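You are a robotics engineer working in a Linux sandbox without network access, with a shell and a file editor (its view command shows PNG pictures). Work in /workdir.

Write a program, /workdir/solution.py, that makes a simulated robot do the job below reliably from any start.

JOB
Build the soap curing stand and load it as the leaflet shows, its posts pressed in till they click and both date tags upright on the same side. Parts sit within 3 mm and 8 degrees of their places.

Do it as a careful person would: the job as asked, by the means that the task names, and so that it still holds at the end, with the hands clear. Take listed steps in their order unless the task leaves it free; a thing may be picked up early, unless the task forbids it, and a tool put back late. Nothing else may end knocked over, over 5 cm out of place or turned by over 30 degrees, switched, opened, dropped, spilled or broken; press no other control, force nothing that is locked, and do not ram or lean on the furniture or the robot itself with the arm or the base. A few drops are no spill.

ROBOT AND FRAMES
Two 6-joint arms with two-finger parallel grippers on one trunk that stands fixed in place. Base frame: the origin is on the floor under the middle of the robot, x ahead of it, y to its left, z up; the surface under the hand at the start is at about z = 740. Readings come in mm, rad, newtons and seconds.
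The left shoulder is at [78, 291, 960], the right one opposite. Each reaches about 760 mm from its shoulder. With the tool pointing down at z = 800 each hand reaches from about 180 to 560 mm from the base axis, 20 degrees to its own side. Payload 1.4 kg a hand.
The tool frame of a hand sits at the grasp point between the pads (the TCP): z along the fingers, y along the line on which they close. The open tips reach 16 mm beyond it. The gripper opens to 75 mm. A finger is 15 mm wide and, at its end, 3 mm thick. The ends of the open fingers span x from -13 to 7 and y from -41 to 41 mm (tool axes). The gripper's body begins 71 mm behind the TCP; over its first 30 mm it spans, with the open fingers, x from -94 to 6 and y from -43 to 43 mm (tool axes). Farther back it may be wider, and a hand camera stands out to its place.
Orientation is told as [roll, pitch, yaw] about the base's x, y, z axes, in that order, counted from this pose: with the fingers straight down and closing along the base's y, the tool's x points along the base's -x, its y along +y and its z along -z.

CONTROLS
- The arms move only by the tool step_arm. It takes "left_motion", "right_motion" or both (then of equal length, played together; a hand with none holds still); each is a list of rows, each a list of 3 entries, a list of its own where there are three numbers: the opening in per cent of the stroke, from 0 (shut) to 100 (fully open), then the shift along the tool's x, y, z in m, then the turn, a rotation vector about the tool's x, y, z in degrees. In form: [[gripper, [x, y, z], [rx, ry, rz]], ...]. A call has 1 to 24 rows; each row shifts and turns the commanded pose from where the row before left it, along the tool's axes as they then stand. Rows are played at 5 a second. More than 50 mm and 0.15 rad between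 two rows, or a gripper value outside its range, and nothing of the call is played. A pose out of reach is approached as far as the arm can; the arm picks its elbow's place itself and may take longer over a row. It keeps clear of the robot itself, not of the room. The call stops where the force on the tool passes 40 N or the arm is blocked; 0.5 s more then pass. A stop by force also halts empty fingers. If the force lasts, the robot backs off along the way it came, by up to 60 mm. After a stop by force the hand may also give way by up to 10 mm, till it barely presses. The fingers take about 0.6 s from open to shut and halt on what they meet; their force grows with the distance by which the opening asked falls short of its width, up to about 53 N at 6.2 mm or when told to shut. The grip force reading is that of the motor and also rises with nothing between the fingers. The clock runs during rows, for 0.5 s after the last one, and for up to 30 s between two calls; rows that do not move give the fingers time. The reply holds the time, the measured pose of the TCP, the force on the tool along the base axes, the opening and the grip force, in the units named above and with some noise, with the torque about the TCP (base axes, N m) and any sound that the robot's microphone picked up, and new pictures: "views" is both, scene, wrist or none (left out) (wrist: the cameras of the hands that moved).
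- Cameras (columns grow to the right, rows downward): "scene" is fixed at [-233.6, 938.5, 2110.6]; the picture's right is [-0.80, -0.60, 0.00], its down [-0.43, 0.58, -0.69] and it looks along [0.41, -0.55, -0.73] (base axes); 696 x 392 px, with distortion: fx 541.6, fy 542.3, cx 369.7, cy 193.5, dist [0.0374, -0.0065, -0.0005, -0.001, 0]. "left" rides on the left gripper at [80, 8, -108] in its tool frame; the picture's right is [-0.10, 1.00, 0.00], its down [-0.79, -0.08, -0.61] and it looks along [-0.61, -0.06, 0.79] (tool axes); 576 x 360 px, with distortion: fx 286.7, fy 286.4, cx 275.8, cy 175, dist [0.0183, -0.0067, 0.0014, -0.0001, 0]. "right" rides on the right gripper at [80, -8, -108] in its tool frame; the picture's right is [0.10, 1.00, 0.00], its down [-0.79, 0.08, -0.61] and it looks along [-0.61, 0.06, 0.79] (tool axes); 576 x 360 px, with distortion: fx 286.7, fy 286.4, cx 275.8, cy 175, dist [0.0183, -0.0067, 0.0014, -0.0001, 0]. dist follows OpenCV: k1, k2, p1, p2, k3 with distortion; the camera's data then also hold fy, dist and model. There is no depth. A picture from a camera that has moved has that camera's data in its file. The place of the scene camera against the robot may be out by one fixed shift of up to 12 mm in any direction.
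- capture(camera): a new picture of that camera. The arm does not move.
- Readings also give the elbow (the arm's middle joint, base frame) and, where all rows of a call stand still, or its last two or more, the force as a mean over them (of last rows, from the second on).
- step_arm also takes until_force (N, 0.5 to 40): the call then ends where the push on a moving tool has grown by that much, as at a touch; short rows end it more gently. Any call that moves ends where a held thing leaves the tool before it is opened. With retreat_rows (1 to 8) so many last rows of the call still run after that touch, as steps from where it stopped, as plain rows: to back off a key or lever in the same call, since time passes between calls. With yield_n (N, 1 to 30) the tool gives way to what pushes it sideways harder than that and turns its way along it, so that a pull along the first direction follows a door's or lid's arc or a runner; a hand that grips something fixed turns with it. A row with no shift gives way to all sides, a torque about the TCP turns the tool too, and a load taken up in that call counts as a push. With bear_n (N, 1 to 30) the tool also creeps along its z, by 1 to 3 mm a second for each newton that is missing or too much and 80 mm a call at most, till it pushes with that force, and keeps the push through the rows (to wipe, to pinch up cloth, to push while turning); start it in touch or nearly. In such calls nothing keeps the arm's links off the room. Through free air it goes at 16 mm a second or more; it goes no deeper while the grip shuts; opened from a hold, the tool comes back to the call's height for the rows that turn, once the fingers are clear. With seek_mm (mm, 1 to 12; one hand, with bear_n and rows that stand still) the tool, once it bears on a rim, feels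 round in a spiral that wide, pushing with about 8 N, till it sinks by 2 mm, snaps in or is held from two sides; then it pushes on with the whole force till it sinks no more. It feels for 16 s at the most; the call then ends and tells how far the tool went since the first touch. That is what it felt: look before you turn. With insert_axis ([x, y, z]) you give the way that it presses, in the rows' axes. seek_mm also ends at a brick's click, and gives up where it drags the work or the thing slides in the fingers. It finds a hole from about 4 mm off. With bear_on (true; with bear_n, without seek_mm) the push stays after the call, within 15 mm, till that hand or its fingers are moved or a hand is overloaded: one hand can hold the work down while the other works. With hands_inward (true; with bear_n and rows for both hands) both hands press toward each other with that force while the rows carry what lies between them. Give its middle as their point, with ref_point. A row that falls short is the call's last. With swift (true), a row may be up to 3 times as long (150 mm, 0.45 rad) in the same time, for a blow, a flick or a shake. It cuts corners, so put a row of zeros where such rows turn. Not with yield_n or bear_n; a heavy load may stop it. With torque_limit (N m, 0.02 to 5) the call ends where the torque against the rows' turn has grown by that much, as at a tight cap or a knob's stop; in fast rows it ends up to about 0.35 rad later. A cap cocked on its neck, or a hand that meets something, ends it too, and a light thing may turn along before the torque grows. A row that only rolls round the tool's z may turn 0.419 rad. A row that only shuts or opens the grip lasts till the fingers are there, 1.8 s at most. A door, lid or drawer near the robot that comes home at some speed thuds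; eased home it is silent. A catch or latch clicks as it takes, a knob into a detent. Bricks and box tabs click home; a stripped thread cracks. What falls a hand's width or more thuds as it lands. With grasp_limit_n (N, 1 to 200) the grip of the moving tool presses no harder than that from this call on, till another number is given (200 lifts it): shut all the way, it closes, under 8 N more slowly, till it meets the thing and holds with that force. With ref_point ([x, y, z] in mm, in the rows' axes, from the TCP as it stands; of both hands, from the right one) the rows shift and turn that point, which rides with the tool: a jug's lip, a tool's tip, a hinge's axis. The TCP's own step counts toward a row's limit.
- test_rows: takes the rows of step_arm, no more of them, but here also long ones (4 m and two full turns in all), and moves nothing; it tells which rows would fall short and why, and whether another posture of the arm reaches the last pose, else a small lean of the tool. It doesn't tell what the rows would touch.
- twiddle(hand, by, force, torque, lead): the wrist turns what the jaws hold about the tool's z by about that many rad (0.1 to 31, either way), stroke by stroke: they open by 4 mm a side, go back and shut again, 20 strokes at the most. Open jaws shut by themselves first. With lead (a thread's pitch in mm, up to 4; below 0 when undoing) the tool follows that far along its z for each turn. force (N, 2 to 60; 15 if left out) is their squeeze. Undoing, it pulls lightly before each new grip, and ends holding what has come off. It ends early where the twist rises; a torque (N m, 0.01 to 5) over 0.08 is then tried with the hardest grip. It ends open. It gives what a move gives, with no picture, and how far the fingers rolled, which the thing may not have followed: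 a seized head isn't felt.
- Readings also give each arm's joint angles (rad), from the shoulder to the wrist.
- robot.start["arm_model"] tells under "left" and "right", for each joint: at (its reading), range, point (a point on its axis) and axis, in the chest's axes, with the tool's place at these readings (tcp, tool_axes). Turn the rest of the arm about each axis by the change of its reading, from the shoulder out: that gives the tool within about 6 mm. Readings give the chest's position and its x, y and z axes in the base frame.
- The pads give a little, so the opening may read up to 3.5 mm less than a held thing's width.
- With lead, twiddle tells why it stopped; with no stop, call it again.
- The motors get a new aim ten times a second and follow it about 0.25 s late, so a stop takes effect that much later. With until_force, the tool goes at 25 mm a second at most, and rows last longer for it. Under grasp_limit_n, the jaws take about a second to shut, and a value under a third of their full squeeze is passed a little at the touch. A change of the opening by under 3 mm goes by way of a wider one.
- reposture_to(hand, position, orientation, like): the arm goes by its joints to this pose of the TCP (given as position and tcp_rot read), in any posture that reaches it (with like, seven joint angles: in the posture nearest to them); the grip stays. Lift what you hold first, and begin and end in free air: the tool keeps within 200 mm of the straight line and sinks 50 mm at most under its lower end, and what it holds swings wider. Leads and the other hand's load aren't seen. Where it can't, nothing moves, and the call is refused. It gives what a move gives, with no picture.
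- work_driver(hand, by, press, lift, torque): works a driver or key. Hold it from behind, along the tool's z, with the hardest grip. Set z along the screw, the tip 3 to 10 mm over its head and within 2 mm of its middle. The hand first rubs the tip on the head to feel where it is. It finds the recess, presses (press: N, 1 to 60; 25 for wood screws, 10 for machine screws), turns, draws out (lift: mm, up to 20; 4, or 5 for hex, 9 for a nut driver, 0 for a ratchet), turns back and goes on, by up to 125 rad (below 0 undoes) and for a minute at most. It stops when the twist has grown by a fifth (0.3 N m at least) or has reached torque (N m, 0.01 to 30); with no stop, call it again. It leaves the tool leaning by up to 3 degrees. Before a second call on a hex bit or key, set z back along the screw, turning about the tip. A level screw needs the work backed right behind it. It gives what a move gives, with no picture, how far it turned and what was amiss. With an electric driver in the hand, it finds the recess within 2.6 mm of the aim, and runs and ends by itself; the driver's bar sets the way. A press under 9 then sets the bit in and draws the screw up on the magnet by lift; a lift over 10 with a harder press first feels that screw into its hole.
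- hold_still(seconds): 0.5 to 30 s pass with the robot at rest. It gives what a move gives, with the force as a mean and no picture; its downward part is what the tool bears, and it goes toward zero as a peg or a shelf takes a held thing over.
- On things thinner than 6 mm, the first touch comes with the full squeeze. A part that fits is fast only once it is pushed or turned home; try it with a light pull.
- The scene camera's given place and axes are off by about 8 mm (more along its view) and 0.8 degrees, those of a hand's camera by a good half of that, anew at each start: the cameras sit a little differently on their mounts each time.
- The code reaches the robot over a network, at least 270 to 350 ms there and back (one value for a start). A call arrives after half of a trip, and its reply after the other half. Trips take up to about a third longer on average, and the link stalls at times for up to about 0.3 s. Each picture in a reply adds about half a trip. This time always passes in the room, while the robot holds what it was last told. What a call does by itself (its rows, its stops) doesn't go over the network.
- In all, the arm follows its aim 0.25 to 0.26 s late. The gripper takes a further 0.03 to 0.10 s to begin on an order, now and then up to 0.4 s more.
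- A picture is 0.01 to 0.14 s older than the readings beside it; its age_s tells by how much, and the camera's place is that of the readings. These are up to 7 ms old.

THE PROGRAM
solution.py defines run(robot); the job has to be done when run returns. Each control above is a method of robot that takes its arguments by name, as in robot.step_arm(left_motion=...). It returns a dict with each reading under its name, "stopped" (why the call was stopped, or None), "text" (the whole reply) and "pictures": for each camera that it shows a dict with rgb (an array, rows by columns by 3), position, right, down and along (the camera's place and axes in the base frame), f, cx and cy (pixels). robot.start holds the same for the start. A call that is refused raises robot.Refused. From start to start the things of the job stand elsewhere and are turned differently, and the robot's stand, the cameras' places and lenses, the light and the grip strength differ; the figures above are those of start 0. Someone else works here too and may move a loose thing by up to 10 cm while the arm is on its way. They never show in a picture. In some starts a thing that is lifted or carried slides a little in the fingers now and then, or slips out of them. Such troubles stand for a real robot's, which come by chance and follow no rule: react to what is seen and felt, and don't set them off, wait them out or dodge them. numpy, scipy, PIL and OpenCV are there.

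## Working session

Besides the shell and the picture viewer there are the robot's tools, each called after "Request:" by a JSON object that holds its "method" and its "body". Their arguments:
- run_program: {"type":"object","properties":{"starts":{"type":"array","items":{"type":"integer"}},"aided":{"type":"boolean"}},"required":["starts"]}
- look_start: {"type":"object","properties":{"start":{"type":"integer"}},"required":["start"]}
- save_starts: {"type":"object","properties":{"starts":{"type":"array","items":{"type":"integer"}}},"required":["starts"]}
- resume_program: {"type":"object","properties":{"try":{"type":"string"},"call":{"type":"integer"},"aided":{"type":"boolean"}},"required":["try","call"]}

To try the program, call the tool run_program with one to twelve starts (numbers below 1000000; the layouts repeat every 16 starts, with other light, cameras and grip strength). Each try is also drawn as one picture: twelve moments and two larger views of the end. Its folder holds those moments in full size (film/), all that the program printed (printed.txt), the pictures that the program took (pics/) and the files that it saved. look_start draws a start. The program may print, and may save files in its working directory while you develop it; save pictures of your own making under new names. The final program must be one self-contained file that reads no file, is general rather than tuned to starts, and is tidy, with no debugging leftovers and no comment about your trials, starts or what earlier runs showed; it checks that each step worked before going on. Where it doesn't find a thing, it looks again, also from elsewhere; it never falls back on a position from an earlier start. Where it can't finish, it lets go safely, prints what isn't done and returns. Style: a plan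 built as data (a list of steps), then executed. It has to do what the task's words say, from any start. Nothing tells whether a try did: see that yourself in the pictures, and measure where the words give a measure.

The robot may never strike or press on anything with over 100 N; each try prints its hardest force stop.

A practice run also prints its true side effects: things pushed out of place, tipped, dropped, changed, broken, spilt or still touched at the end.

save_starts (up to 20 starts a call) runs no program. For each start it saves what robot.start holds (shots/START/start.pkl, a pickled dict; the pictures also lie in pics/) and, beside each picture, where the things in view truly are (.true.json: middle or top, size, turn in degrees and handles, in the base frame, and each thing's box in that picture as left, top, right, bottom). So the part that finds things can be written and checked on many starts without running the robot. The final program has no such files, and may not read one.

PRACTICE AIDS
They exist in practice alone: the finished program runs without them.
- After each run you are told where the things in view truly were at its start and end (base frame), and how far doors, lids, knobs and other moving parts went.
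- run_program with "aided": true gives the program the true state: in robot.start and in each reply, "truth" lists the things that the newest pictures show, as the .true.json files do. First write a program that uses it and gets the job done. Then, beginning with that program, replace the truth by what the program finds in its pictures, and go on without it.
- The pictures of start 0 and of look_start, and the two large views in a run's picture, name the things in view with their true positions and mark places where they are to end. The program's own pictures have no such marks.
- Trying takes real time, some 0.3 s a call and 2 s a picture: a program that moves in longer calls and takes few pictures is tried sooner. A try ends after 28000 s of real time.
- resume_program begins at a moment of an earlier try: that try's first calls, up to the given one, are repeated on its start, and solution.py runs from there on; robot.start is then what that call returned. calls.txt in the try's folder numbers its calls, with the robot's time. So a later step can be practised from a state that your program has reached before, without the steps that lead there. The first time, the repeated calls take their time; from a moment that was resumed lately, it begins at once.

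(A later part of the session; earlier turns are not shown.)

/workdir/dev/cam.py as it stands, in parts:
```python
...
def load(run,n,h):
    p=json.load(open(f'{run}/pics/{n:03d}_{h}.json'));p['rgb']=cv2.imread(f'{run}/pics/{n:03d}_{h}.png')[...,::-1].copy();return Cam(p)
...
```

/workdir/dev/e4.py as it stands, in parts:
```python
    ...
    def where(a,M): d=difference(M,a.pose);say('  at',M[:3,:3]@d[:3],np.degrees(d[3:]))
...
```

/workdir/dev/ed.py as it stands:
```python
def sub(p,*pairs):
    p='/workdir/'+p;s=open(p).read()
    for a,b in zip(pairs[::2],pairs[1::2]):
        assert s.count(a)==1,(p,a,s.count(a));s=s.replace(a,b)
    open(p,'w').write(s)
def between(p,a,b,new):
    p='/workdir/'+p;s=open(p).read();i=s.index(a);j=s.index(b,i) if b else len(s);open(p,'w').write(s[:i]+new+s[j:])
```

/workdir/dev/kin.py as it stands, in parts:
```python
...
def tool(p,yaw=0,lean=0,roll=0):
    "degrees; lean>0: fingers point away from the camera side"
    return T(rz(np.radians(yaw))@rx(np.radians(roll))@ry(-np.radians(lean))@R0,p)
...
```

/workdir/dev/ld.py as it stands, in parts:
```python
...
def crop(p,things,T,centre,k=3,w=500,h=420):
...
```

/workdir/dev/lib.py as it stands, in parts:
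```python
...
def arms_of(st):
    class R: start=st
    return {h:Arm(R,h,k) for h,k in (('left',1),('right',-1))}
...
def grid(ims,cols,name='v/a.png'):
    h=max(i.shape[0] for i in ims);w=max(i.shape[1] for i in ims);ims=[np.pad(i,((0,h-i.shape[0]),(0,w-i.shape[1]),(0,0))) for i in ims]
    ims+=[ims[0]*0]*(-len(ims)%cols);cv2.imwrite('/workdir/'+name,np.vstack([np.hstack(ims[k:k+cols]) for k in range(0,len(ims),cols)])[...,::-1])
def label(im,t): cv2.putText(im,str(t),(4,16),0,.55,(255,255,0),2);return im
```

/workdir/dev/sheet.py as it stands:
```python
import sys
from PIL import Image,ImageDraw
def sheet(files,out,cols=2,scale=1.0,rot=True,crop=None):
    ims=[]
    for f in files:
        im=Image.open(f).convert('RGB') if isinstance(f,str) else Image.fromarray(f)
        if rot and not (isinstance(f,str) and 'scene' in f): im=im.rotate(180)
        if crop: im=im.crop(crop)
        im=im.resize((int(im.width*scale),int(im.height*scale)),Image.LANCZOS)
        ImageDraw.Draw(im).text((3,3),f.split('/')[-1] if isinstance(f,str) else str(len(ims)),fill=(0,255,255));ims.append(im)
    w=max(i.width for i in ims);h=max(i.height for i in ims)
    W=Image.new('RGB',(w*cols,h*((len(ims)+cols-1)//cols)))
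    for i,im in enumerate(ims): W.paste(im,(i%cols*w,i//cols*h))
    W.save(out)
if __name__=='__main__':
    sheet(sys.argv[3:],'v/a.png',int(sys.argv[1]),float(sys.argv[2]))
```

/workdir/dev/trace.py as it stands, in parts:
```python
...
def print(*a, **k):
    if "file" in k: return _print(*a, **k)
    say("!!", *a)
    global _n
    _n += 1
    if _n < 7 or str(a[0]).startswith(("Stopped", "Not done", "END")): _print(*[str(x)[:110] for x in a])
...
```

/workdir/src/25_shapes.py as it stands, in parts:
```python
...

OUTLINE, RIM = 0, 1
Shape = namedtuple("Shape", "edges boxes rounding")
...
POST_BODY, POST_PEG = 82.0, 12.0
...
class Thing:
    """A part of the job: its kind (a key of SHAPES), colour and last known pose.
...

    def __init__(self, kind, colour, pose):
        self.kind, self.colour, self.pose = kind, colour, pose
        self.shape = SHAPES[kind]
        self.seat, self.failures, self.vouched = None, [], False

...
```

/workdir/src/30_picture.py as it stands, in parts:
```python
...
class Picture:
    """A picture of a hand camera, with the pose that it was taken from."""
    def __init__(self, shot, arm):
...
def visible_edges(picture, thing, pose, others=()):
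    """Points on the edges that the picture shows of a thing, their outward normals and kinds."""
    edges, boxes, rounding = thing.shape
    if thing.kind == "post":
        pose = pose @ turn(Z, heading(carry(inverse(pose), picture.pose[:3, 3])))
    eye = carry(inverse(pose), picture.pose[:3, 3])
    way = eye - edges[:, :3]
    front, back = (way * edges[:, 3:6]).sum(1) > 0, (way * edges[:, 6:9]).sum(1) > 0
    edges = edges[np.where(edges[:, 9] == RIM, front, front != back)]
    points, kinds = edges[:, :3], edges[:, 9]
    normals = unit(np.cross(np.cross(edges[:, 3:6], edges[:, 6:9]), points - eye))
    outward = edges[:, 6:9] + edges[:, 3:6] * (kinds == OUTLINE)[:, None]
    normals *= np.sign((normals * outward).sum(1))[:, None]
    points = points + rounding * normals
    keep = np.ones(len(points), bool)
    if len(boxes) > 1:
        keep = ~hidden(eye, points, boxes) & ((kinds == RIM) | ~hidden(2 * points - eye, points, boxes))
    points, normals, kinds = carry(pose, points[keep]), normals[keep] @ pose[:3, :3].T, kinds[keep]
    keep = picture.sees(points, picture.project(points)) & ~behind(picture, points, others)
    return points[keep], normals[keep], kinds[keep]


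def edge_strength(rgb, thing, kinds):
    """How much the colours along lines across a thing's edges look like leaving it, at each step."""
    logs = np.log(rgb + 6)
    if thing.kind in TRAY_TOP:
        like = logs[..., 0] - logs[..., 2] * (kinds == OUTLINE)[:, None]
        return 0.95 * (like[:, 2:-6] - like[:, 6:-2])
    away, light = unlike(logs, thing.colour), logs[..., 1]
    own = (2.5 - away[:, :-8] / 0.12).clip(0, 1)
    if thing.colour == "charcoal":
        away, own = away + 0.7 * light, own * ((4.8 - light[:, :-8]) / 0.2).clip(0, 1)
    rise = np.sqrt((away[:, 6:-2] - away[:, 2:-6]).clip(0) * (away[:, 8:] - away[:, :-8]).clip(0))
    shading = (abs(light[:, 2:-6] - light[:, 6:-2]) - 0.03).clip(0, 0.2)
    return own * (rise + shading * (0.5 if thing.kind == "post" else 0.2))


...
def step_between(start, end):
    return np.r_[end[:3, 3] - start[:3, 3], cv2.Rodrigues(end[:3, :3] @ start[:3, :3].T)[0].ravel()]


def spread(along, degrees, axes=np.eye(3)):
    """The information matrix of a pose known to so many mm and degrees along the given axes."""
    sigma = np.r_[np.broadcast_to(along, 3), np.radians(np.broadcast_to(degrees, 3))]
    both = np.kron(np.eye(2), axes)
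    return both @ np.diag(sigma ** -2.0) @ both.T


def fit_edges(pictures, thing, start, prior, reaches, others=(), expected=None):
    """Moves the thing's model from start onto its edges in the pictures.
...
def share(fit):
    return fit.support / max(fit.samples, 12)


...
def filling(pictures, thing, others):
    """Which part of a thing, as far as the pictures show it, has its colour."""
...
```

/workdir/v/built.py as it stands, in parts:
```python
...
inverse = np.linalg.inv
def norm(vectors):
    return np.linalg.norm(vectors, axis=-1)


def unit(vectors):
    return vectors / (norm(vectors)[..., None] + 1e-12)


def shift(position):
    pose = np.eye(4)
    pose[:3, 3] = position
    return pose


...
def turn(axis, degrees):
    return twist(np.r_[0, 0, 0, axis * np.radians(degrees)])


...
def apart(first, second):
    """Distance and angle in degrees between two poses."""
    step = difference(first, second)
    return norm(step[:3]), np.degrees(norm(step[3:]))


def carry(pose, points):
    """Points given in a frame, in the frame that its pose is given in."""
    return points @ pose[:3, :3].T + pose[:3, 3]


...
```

```bash
cd /workdir/dev; cat > e.py <<'E'
from ed import *
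sub('src/25_shapes.py','OUTLINE, RIM = 0, 1','OUTLINE, RIM, CREASE = 0, 1, 2',
'''    def __init__(self, kind, colour, pose):
        self.kind, self.colour, self.pose = kind, colour, pose
''','''    def __init__(self, kind, colour, pose, gripped=False):
        self.kind, self.colour, self.pose, self.gripped = kind, colour, pose, gripped
''')
sub('src/30_picture.py','''    edges = edges[np.where(edges[:, 9] == RIM, front, front != back)]
    points, kinds = edges[:, :3], edges[:, 9]
''','''    crease = front & back & (thing.gripped and thing.kind == "soap")
    shaded = (edges[:, 2] > POST_BODY / 2) & (thing.gripped and thing.kind == "post")
    keep = np.where(edges[:, 9] == RIM, front, front != back) & ~shaded | crease
    edges, kinds = edges[keep], np.where(crease, CREASE, edges[:, 9])[keep]
    points = edges[:, :3]
''','''edges[:, 3:6] * (kinds == OUTLINE)[:, None]
''','''edges[:, 3:6] * (kinds != RIM)[:, None]
''','''    points = points + rounding * normals
''','''    points = points + rounding * np.where((kinds == CREASE)[:, None], unit(outward), normals)
''','''    """Points on the edges that the picture shows of a thing, their outward normals and kinds."""''',
'''    """Points on the edges that the picture shows of a thing, their outward normals and kinds.

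    A gripped thing is near enough to show its creases. A gripped post's top is in the hand's shade.
    """''',
'''    return own * (rise + shading * (0.5 if thing.kind == "post" else 0.2))
''','''    if thing.gripped:
        change = np.sqrt(norm(logs[:, 6:-2] - logs[:, 2:-6]) * norm(logs[:, 8:] - logs[:, :-8]))
        rise = np.maximum(rise, np.where(kinds == CREASE, 0.9, 0.5)[:, None] * change - 0.01)
    return own * (rise + shading * (0.5 if thing.kind == "post" else 0.2))
''')
E
python e.py; cat > ih2.py <<'E'
from lib import *
cv2.setNumThreads(1)
from ld import crop
def arm_of(e):
    st=dict(e['start']);st['pictures']={h:{**q,'rgb':np.zeros((4,4,3),np.uint8)} for h,q in st['pictures'].items()}
    a=arms_of(st)[e['arm']];a.error=e['error'];return a
def tilt(M): return np.degrees(np.arccos(min(1,abs(M[2,2]))))
def evidence(fit): return 1.6*fit.support-0.6*fit.samples
PEN=float(os.environ.get('PEN',10))
def new(p,kind,colour,anchor,near,first):
    t=Thing(kind,colour,None,True);tool=p.tool
    prior,reaches=spread((2,.5,2),(1,2,1),tool[:3,:3]),(8,6,4,3,2,2)
    def worth(f):
        t.pose=f.pose;d,a=apart(tool@anchor,f.pose)
        return evidence(f)+40*(filling([p],t,near) if kind!='deck' else 0)-min(PEN,max(0,2*d+a-4))-0.25*d-0.15*a
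    fits=[fit_edges([p],t,tool@anchor,prior,reaches,near)]
    stages=(((0,6,12,18,-6),(0,9,-9,18,-18),(0,)),((-10,0,10,20),range(-48,49,12),(-24,-12,0,12,24)))
    for drops,swings,sides in stages:
        if share(max(fits,key=worth))>(.8 if len(fits)==1 else .66): break
        side=unit(np.cross(tool[:3,1],Z))
        fits+=[fit_edges([p],t,shift(s*side-d*Z)@tool@turn(Y,w)@anchor,prior,reaches,near) for d,w,s in itertools.product(drops,swings,sides)]
    f=max(fits,key=worth)
    if max(apart(tool@anchor,f.pose))>3:
        f=fit_edges([p],t,f.pose,prior,reaches[2:],near);anchor=inverse(tool)@f.pose
    return f,anchor,fits[0],worth(f)-worth(fits[0]),len(fits)
if __name__=='__main__':
    ims=[];tot=np.zeros(3);t0=time.time()
    for d in sys.argv[1:]:
        for e in pickle.load(open('/workdir/v/ih_%s.pkl'%d,'rb')):
            if os.environ.get('KIND',e['kind'])!=e['kind']: continue
            a=arm_of(e);anchor=e['hold']
            for k,s in enumerate(e['steps']):
                a.width=s['width'];p=Picture({**s['shot'],'rgb':cv2.imdecode(s['shot']['rgb'],1)},a);near=[Thing(*x) for x in s['near']]
                before=p.tool@anchor;f,anchor,f0,gain,nf=new(p,e['kind'],e['colour'],anchor,near,k==0);u=s['truth']
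                old=p.tool@(s['after'] if s['after'] is not None else anchor);ch=step_between(before,f.pose)*[1,1,1,57.3,57.3,57.3]
                if u:
                    c=np.array(u['centre'],float)-(29*Z if e['kind']=='deck' else Z if e['kind']=='post' else 0)
                    en,eo=[(norm(M[:3,3]-c),abs(tilt(M)-u['tilt']) if u['tilt']<60 else 0) for M in (f.pose,old)]
                    bad=en[0]>6 or en[1]>3.2;obad=eo[0]>6 or eo[1]>3.2;tot+=(1,bad,obad)
                else: en=eo=(-1,-1);bad=obad=False
                if bad or max(abs(ch))>5 or os.environ.get('ALL'):
                    print('BAD' if bad else '   ',d[2:],s['n'],k,e['colour'][:4],e['kind'],'new %.0f/%.0f old %.0f/%.0f'%(en+eo),'s%.2f n%d s0 %.2f gain %.0f nf%d'%(share(f),f.samples,share(f0),gain,nf),ch.round())
                if bad and len(ims)<12:
                    t=Thing(e['kind'],e['colour'],f.pose,True);ims.append(label(crop(p,[t],near,carry(p.tool,np.array([18,0,10.])),1.6,370,420),'%s %d'%(d[2:],s['n'])))
    print('n, bad new, bad old',tot,'%.0fs'%(time.time()-t0))
    if ims: grid(ims,4,os.environ.get('OUT','v/a.png'))
E
(KIND=soap timeout 550 python ih2.py 017_start3 014_start1 014_start5 > ../v/o1.txt & KIND=soap OUT=v/b.png timeout 550 python ih2.py 017_start4 017_start9 014_start12 014_start15 > ../v/o2.txt; wait); cat ../v/o1.txt ../v/o2.txt | cut -c1-150
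```

```text
    7_start3 407 0 char soap new 2/1 old 11/22 s0.77 n90 s0 0.64 gain 25 nf26 [ 4.  0. -8.  0.  0.  0.]
BAD 4_start1 133 2 clay soap new 9/10 old 3/1 s0.70 n78 s0 0.66 gain 17 nf26 [-1. -0. -7. -0. 11.  0.]
BAD 4_start5 291 0 char soap new 8/13 old 4/1 s0.76 n93 s0 0.12 gain 115 nf206 [-1.  8. -9. -5. -0. -0.]
BAD 4_start5 293 1 char soap new 10/11 old 9/0 s0.73 n93 s0 0.73 gain 0 nf26 [ 0. -0.  0. -0.  0. -0.]
BAD 4_start5 301 2 char soap new 10/1 old 10/1 s0.84 n72 s0 0.60 gain 48 nf206 [  1.  -7.   5. -12.   1.  -0.]
    4_start5 323 0 char soap new 2/1 old 3/1 s0.75 n90 s0 0.23 gain 88 nf26 [  1.   1. -11.   0.   1.  -0.]
    4_start5 344 5 char soap new 3/2 old 8/3 s0.63 n90 s0 0.34 gain 55 nf206 [-5. -0.  1. -1. 12.  1.]
BAD 4_start5 377 0 char soap new 20/27 old 6/2 s0.65 n117 s0 0.65 gain 30 nf206 [ -6.  -1. -14.  -1.  28.  -0.]
BAD 4_start5 380 1 char soap new 24/36 old 26/4 s0.73 n85 s0 0.39 gain 61 nf206 [ 5.  0. 13.  0. 12.  0.]
BAD 4_start5 388 2 char soap new 20/34 old 20/42 s0.78 n90 s0 0.78 gain 0 nf26 [-1. -0.  1.  0. -0. -0.]
BAD 4_start5 391 3 char soap new 19/33 old 22/36 s0.76 n90 s0 0.76 gain 0 nf26 [-0.  0.  1. -0.  0. -0.]
BAD 4_start5 393 4 char soap new 18/0 old 18/0 s0.71 n117 s0 0.78 gain 15 nf26 [ 1.  1.  5.  4. -2. -0.]
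n, bad new, bad old [108.   9.  36.] 32s
    7_start4 48 0 clay soap new 2/1 old 2/1 s0.71 n117 s0 0.60 gain 24 nf26 [ 1.  0. -5.  0. -0. -0.]
BAD 7_start4 138 0 char soap new 24/4 old 25/4 s0.64 n90 s0 0.42 gain 42 nf206 [ 2. -0. -1. -0. -4. -0.]
    7_start4 140 1 char soap new 3/3 old 25/3 s0.85 n90 s0 0.65 gain 45 nf206 [23.  0.  0. -0. -0. -0.]
BAD 7_start4 168 6 char soap new 7/1 old 28/0 s0.81 n76 s0 0.81 gain 0 nf1 [ 0. -0. -0.  0.  0.  0.]
BAD 7_start4 585 2 rose soap new 8/6 old 7/6 s0.75 n90 s0 0.69 gain 25 nf26 [-0.  0. -3.  1.  5.  0.]
BAD 7_start4 590 3 rose soap new 7/5 old 7/5 s0.75 n90 s0 0.75 gain 0 nf26 [ 0.  0.  0.  0. -0.  0.]
BAD 7_start4 594 4 rose soap new 7/3 old 8/4 s0.89 n78 s0 0.89 gain 0 nf1 [ 0.  0. -0. -0. -0.  0.]
BAD 7_start4 602 5 rose soap new 7/5 old 7/6 s0.76 n80 s0 0.76 gain 0 nf26 [-0.  0. -0.  0.  0.  0.]
BAD 7_start4 631 0 rose soap new 5/11 old 4/0 s0.68 n90 s0 0.59 gain 40 nf206 [  4.  -0.   7.  -1. -12.   0.]
BAD 7_start4 636 1 rose soap new 8/0 old 5/1 s0.79 n81 s0 0.61 gain 42 nf206 [ 8. -0. -5.  1. 12.  0.]
    7_start4 696 0 rose soap new 2/0 old 2/0 s0.71 n117 s0 0.61 gain 26 nf26 [ 0.  0. -5.  1.  2.  0.]
    7_start9 102 0 clay soap new 3/3 old 2/3 s0.77 n90 s0 0.26 gain 79 nf26 [ 4.  0. 11.  0. -4.  0.]
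BAD 7_start9 104 1 clay soap new 2/4 old 2/4 s0.80 n90 s0 0.80 gain 0 nf1 [-0.  0.  0.  0. -0.  0.]
BAD 7_start9 446 0 rose soap new 14/19 old 5/0 s0.72 n74 s0 0.45 gain 45 nf206 [ 1. -0. -9. -0. 20.  0.]
    7_start9 451 1 rose soap new 6/0 old 5/1 s0.73 n72 s0 0.73 gain 39 nf26 [  9.   0.   9.   0. -19.   0.]
    4_start12 52 0 char soap new 5/0 old 2/0 s0.73 n90 s0 0.74 gain 6 nf26 [-2.  0.  5. -0. -0.  0.]
BAD 4_start15 122 0 clay soap new 5/8 old 5/1 s0.74 n117 s0 0.60 gain 49 nf26 [-0.  1.  7. -0. -9. -0.]
BAD 4_start15 129 1 clay soap new 5/6 old 3/7 s0.76 n83 s0 0.76 gain 0 nf26 [ 0.  0.  0. -1.  0. -0.]
BAD 4_start15 131 2 clay soap new 5/4 old 3/5 s0.78 n86 s0 0.78 gain 0 nf26 [ 0. -0.  0. -0.  0.  0.]
BAD 4_start15 134 3 clay soap new 3/11 old 4/2 s0.83 n117 s0 0.69 gain 32 nf26 [-0. -0. -5.  2. -0. -0.]
BAD 4_start15 136 4 clay soap new 7/7 old 6/7 s0.82 n117 s0 0.82 gain 0 nf1 [ 0.  0.  0. -0.  0. -0.]
BAD 4_start15 206 0 clay soap new 7/0 old 7/0 s0.62 n54 s0 0.69 gain 6 nf26 [-1. -3.  0. -7.  2. -0.]
BAD 4_start15 208 1 clay soap new 6/0 old 4/0 s0.78 n93 s0 0.78 gain 0 nf26 [-0.  0. -0.  0. -0.  0.]
n, bad new, bad old [110.  17.  22.] 34s
```

```bash
cd /workdir; ls; wc -l src/*.py; cat mk.sh; ls dev; ls tries 2>/dev/null
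```

```text
dev
k0.py
mk.sh
pics
runs
shots
solution.py
src
start0
tr.py
v
    93 src/10_geometry.py
   202 src/20_arm.py
   129 src/25_shapes.py
   252 src/30_picture.py
   167 src/40_trays.py
   206 src/45_search.py
   100 src/50_room.py
   295 src/60_planner.py
   292 src/70_scene.py
   366 src/80_job.py
    43 src/90_plan.py
  2145 total
cd /workdir; cat src/*.py dev/spy.py dev/trace.py > solution.py; python -m pyflakes solution.py 2>/dev/null | head; python -c "import solution"
a1.py
a2.py
a3.py
a4.py
a5.py
a6.py
a7.py
cam.py
e.py
e1.py
e2.py
e3.py
e4.py
e5.py
ed.py
edge.py
g1.py
g2.py
head.py
ih.py
ih2.py
kc.py
kin.py
l1.py
ld.py
ld2.py
lib.py
m1.py
m2.py
m3.py
m4.py
m5.py
m6.py
m7.py
q1.py
q2.py
q3.py
q4.py
reg.py
reg2.py
restore.py
s1.py
sheet.py
show.py
spy.py
t1.py
t10.py
t11.py
t12.py
t13.py
t14.py
t15.py
t16.py
t17.py
t18.py
t19.py
t2.py
t20.py
t21.py
t22.py
t23.py
t24.py
t25.py
t26.py
t27.py
t28.py
t3.py
t4.py
t5.py
t6.py
t7.py
t8.py
t9.py
trace.py
x_grip.py
x_ring.py
zoom.py
```

```bash
cd /workdir; cat src/10_geometry.py src/20_arm.py
```

```text
"""Builds the soap curing stand and loads it as the leaflet shows.

Lengths are in mm and poses are 4 x 4 matrices in the robot's base frame. Everything is
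found with the two hand cameras. The job itself is the list PLAN at the end of the file.
"""
import functools
import itertools
from collections import namedtuple

import cv2
import numpy as np


class Trouble(Exception):
    """Something did not work as it should."""


class Dropped(Trouble):
    """A held thing has left the fingers."""

    def __init__(self, thing):
        super().__init__(f"the {thing.name} slipped out of the fingers")
        self.thing = thing


# ------------------------------------------------------------------------------ geometry

X, Y, Z = np.eye(3)
inverse = np.linalg.inv


def norm(vectors):
    return np.linalg.norm(vectors, axis=-1)


def unit(vectors):
    return vectors / (norm(vectors)[..., None] + 1e-12)


def shift(position):
    pose = np.eye(4)
    pose[:3, 3] = position
    return pose


def twist(step):
    """The pose of a step given as three shifts and a rotation vector in rad."""
    pose = shift(step[:3])
    pose[:3, :3] = cv2.Rodrigues(np.array(step[3:], float))[0]
    return pose


def turn(axis, degrees):
    return twist(np.r_[0, 0, 0, axis * np.radians(degrees)])


def difference(start, end):
    """The step that leads from one pose to another, in the axes of the first."""
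    step = inverse(start) @ end
    return np.r_[step[:3, 3], cv2.Rodrigues(step[:3, :3].copy())[0].ravel()]


def apart(first, second):
    """Distance and angle in degrees between two poses."""
    step = difference(first, second)
    return norm(step[:3]), np.degrees(norm(step[3:]))


def carry(pose, points):
    """Points given in a frame, in the frame that its pose is given in."""
    return points @ pose[:3, :3].T + pose[:3, 3]


def heading(vector):
    return np.degrees(np.arctan2(vector[1], vector[0]))


def level(position, yaw):
    return shift(position) @ turn(Z, yaw)


def hand_pose(position, yaw=0, lean=0, roll=0):
    """Fingers down, turned by yaw; a positive lean points them away from the camera."""
    return level(position, yaw) @ turn(X, roll) @ turn(Y, 180 - lean)


def straight(start, end, pace, least=0):
    """Poses on the straight way to end, at most pace mm apart."""
    step = difference(start, end)
    count = int(max(norm(step[:3]) / pace, norm(step[3:]) * 300 / pace, least)) + 1
    return [start @ twist(step * (k + 1) / count) for k in range(count)]


# ---------------------------------------------------------------------------------- arms

UPPER_ARM, FOREARM, FOREARM_BEND = 264.0, np.hypot(60, 245), np.arctan2(60, 245)
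WRIST_LINK = 74.0
WRIST_TO_TCP = np.array([44.0, 0.0, 166.3])
JOINT_LOW = np.array([-2.58, -1.535, 0.035, -1.535, 0.035, -2.059])
JOINT_HIGH = np.array([3.01, 2.059, 3.05, 1.535, 3.106, 2.059])
STROKE = 75.0
# The joints give with the posture, but only slowly: by about so many rad in a row.
GIVE_PACE = 0.012


def spin(axis, angle):
    """Rotation matrices about a coordinate axis (0, 1, 2) for an array of angles."""
    matrix = np.zeros(np.shape(angle) + (3, 3))
    first, second = (axis + 1) % 3, (axis + 2) % 3
    matrix[..., axis, axis] = 1
    matrix[..., first, first] = matrix[..., second, second] = np.cos(angle)
    matrix[..., second, first] = np.sin(angle)
    matrix[..., first, second] = -np.sin(angle)
    return matrix


class Chain:
    """The kinematics of one arm as drawn. All methods take arrays of joints or poses."""

    def __init__(self, side):
        self.side = side
        self.shoulder = np.array([60.0, 300.0 * side, 960.0])
        self.flange = np.array([[1, 0, 0], [0, 0, -side], [0, side, 0]], float)

    def links(self, joints):
        """Elbow, end of the forearm and wrist."""
        azimuth = -self.side * joints[..., :1]
        pitch = np.cumsum(joints[..., 1:4], axis=-1) - [0, FOREARM_BEND, 0]
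        lengths = np.array([UPPER_ARM, FOREARM, WRIST_LINK])
        out = 20 + np.cumsum(lengths * np.sin(pitch), axis=-1)
        up = np.cumsum(lengths * np.cos(pitch), axis=-1)
        return self.shoulder + np.stack([out * np.cos(azimuth), out * np.sin(azimuth), up], -1)

    def forward(self, joints):
        rotation = (spin(2, -self.side * joints[..., 0]) @ spin(1, joints[..., 1:4].sum(-1))
                    @ spin(0, -self.side * joints[..., 4]) @ spin(1, joints[..., 5]) @ self.flange)
        pose = np.zeros(joints.shape[:-1] + (4, 4))
        pose[..., :3, :3] = rotation
        pose[..., :3, 3] = self.links(joints)[..., 2, :] + rotation @ WRIST_TO_TCP
        pose[..., 3, 3] = 1
        return pose

    def solve(self, pose):
        """The joints for a pose, and by how many mm the arm could stretch farther."""
        rotation = pose[..., :3, :3]
        wrist = pose[..., :3, 3] - rotation @ WRIST_TO_TCP - self.shoulder
        azimuth = np.arctan2(wrist[..., 1], wrist[..., 0])
        local = spin(2, -azimuth) @ rotation
        pitch = np.arctan2(local[..., 0, 2], local[..., 2, 2]) % (2 * np.pi)
        out = norm(wrist[..., :2]) - 20 - WRIST_LINK * np.sin(pitch)
        up = wrist[..., 2] - WRIST_LINK * np.cos(pitch)
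        span = np.hypot(out, up)
        bend = np.arccos(np.clip((span ** 2 - UPPER_ARM ** 2 - FOREARM ** 2)
                                 / (2 * UPPER_ARM * FOREARM), -1, 1))
        upper = np.arctan2(out, up) - np.arctan2(FOREARM * np.sin(bend),
                                                 UPPER_ARM + FOREARM * np.cos(bend))
        elbow = bend + FOREARM_BEND
        local = spin(1, -pitch) @ local
        swing = np.arctan2(local[..., 2, 2], -self.side * local[..., 1, 2])
        local = spin(0, self.side * swing) @ local @ self.flange.T
        joints = np.stack([-self.side * azimuth, upper, elbow, pitch - upper - elbow, swing,
                           np.arctan2(local[..., 0, 2], local[..., 0, 0])], -1)
        return joints, UPPER_ARM + FOREARM - span


def sag(joints):
    """How far the arm's own weight bends its joints, against a middling posture."""
    pitch = np.cumsum(joints[..., 1:4], axis=-1) - [0, FOREARM_BEND, 0]
    lever = np.sin(pitch)
    hand = (1.0 + 0.8 * np.sin(joints[..., 4])) * lever[..., 2]
    bent = np.zeros_like(joints)
    bent[..., 1] = 0.03 * (8.7 * lever[..., 0] + 5.2 * lever[..., 1] + hand - 10)
    bent[..., 2] = 0.2 * (5.2 * lever[..., 1] + hand - 5.5)
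    bent[..., 3] = 0.35 * (hand - 0.7)
    return np.radians(bent)


class Arm:
    """One arm. Poses are true ones: the errors of its readings are taken out here.

    error holds the offsets of the six joints, the shift of the shoulder and the step by
    which the camera sits off its mount.
    """

    def __init__(self, robot, name, side):
        self.robot, self.name, self.side = robot, name, side
        self.chain = Chain(side)
        self.error = np.zeros(15)
        self.note(robot.start)
        self.mount = inverse(self.read) @ camera_pose(robot.start["pictures"][name])
        self.fingertip = None
        self.opening, self.asked, self.aimed = self.width, self.width, self.joints
        self.load, self.hold, self.span = None, None, 0.0
        self.heard = ""

    def note(self, reply):
        roll, pitch, yaw = np.degrees(reply[self.name + "_tcp_rot"])
        self.read = (shift(reply[self.name + "_position"]) @ turn(Z, yaw) @ turn(Y, pitch)
                     @ turn(X, roll) @ turn(Y, 180))
        self.joints = self.chain.solve(self.read)[0]
        self.width = reply[self.name + "_gripper_width"]

    def true(self, joints, error=None):
        error = self.error if error is None else error
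        return shift(error[6:9]) @ self.chain.forward(joints + error[:6] + sag(joints))

    def true_joints(self, joints):
        return self.chain.solve(self.true(joints))[0]

    @property
    def pose(self):
        return self.true(self.joints)

    @property
    def aim(self):
        """The pose that the last move was meant to reach."""
        return self.true(self.aimed)

    @property
    def eye(self):
        """The camera's pose in the tool frame."""
        return self.mount @ twist(self.error[9:])

    def solve(self, pose):
        """The joint readings for true poses, and the room left (below 0: out of reach)."""
        joints, stretch = self.chain.solve(shift(-self.error[6:9]) @ pose)
        joints = joints - self.error[:6]
        joints = joints - sag(joints)
        limits = np.minimum(joints - JOINT_LOW, JOINT_HIGH - joints).min(-1)
        elbow = np.maximum(joints[..., 2] - FOREARM_BEND, 0)
        stretch = np.minimum(stretch, (UPPER_ARM + FOREARM) * (1 - np.cos(elbow / 2)))
        return joints, np.minimum(stretch - 4, 150 * (limits - 0.04))

    def send(self, steps, **options):
        """Plays steps of the tool. Returns whether the robot stopped them.

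        The fingers take up a new opening only once they are well away from where they were.
        """
        gone = np.cumsum([norm(step[:3]) for step in steps])
        grips = np.clip(100 * np.where(gone < min(50, gone[-1]), self.asked, self.opening) / STROKE, 0, 100)
        rows = [[grip, (step[:3] / 1000).tolist(), np.degrees(step[3:]).tolist()]
                for grip, step in zip(grips.tolist(), steps)]
        self.asked = self.opening
        for first in range(0, len(rows), 24):
            reply = self.robot.step_arm(**{self.name + "_motion": rows[first:first + 24]}, **options)
            self.note(reply)
            self.heard += str(reply.get("heard") or "")
            if self.load and self.width < self.span / 2:
                thing, self.load, self.aimed = self.load, None, self.joints
                thing.pose = self.pose @ self.hold
                raise Dropped(thing)
            if reply["stopped"]:
                self.aimed = self.joints
                return True
        return False

    def play(self, way, onward=False, **options):
        """Moves through a list of joint readings. Returns whether the move was stopped.

        A move starts where the arm has got to, which takes out its droop. An onward move
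        starts from the last aim instead, so that pushes on something do not pile up.
        """
        poses = [self.chain.forward(self.aimed) if onward else self.read]
        corners = np.vstack([self.aimed if onward else self.joints, way])
        for joints, give in zip(way, np.diff(self.true_joints(corners) - corners, axis=0)):
            poses += straight(poses[-1], self.chain.forward(joints), 43, abs(give).max() / GIVE_PACE)
        self.aimed = way[-1]
        return self.send([difference(*pair) for pair in zip(poses, poses[1:])], **options)

    def slide(self, pose, pace=20, onward=False, **options):
        """Moves to a pose in a straight line, by pace mm a row."""
        joints = self.solve(np.array(straight(self.aim if onward else self.pose, pose, pace)))[0]
        return self.play(joints, onward, **options)

    def settle(self, pose, point, tolerance):
        """Moves to a pose till a point of the tool frame is in its place, seen from above.

        Returns False if something keeps the tool from getting down there.
        """
        for _ in range(4):
            self.slide(pose, pace=5)
            astray = carry(self.pose, point) - carry(pose, point)
            if astray[2] > 4 or norm(astray[:2]) < tolerance:
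                break
            pose = shift(max(astray[2] - 1, 0) * Z) @ pose
        return astray[2] <= 4

    def look(self):
        return Picture(self.robot.capture(camera=self.name)["pictures"][self.name], self)

    def grip(self, opening, squeeze=None):
        self.opening = opening
        self.send([np.zeros(6)], **({} if squeeze is None else {"grasp_limit_n": squeeze}))
```

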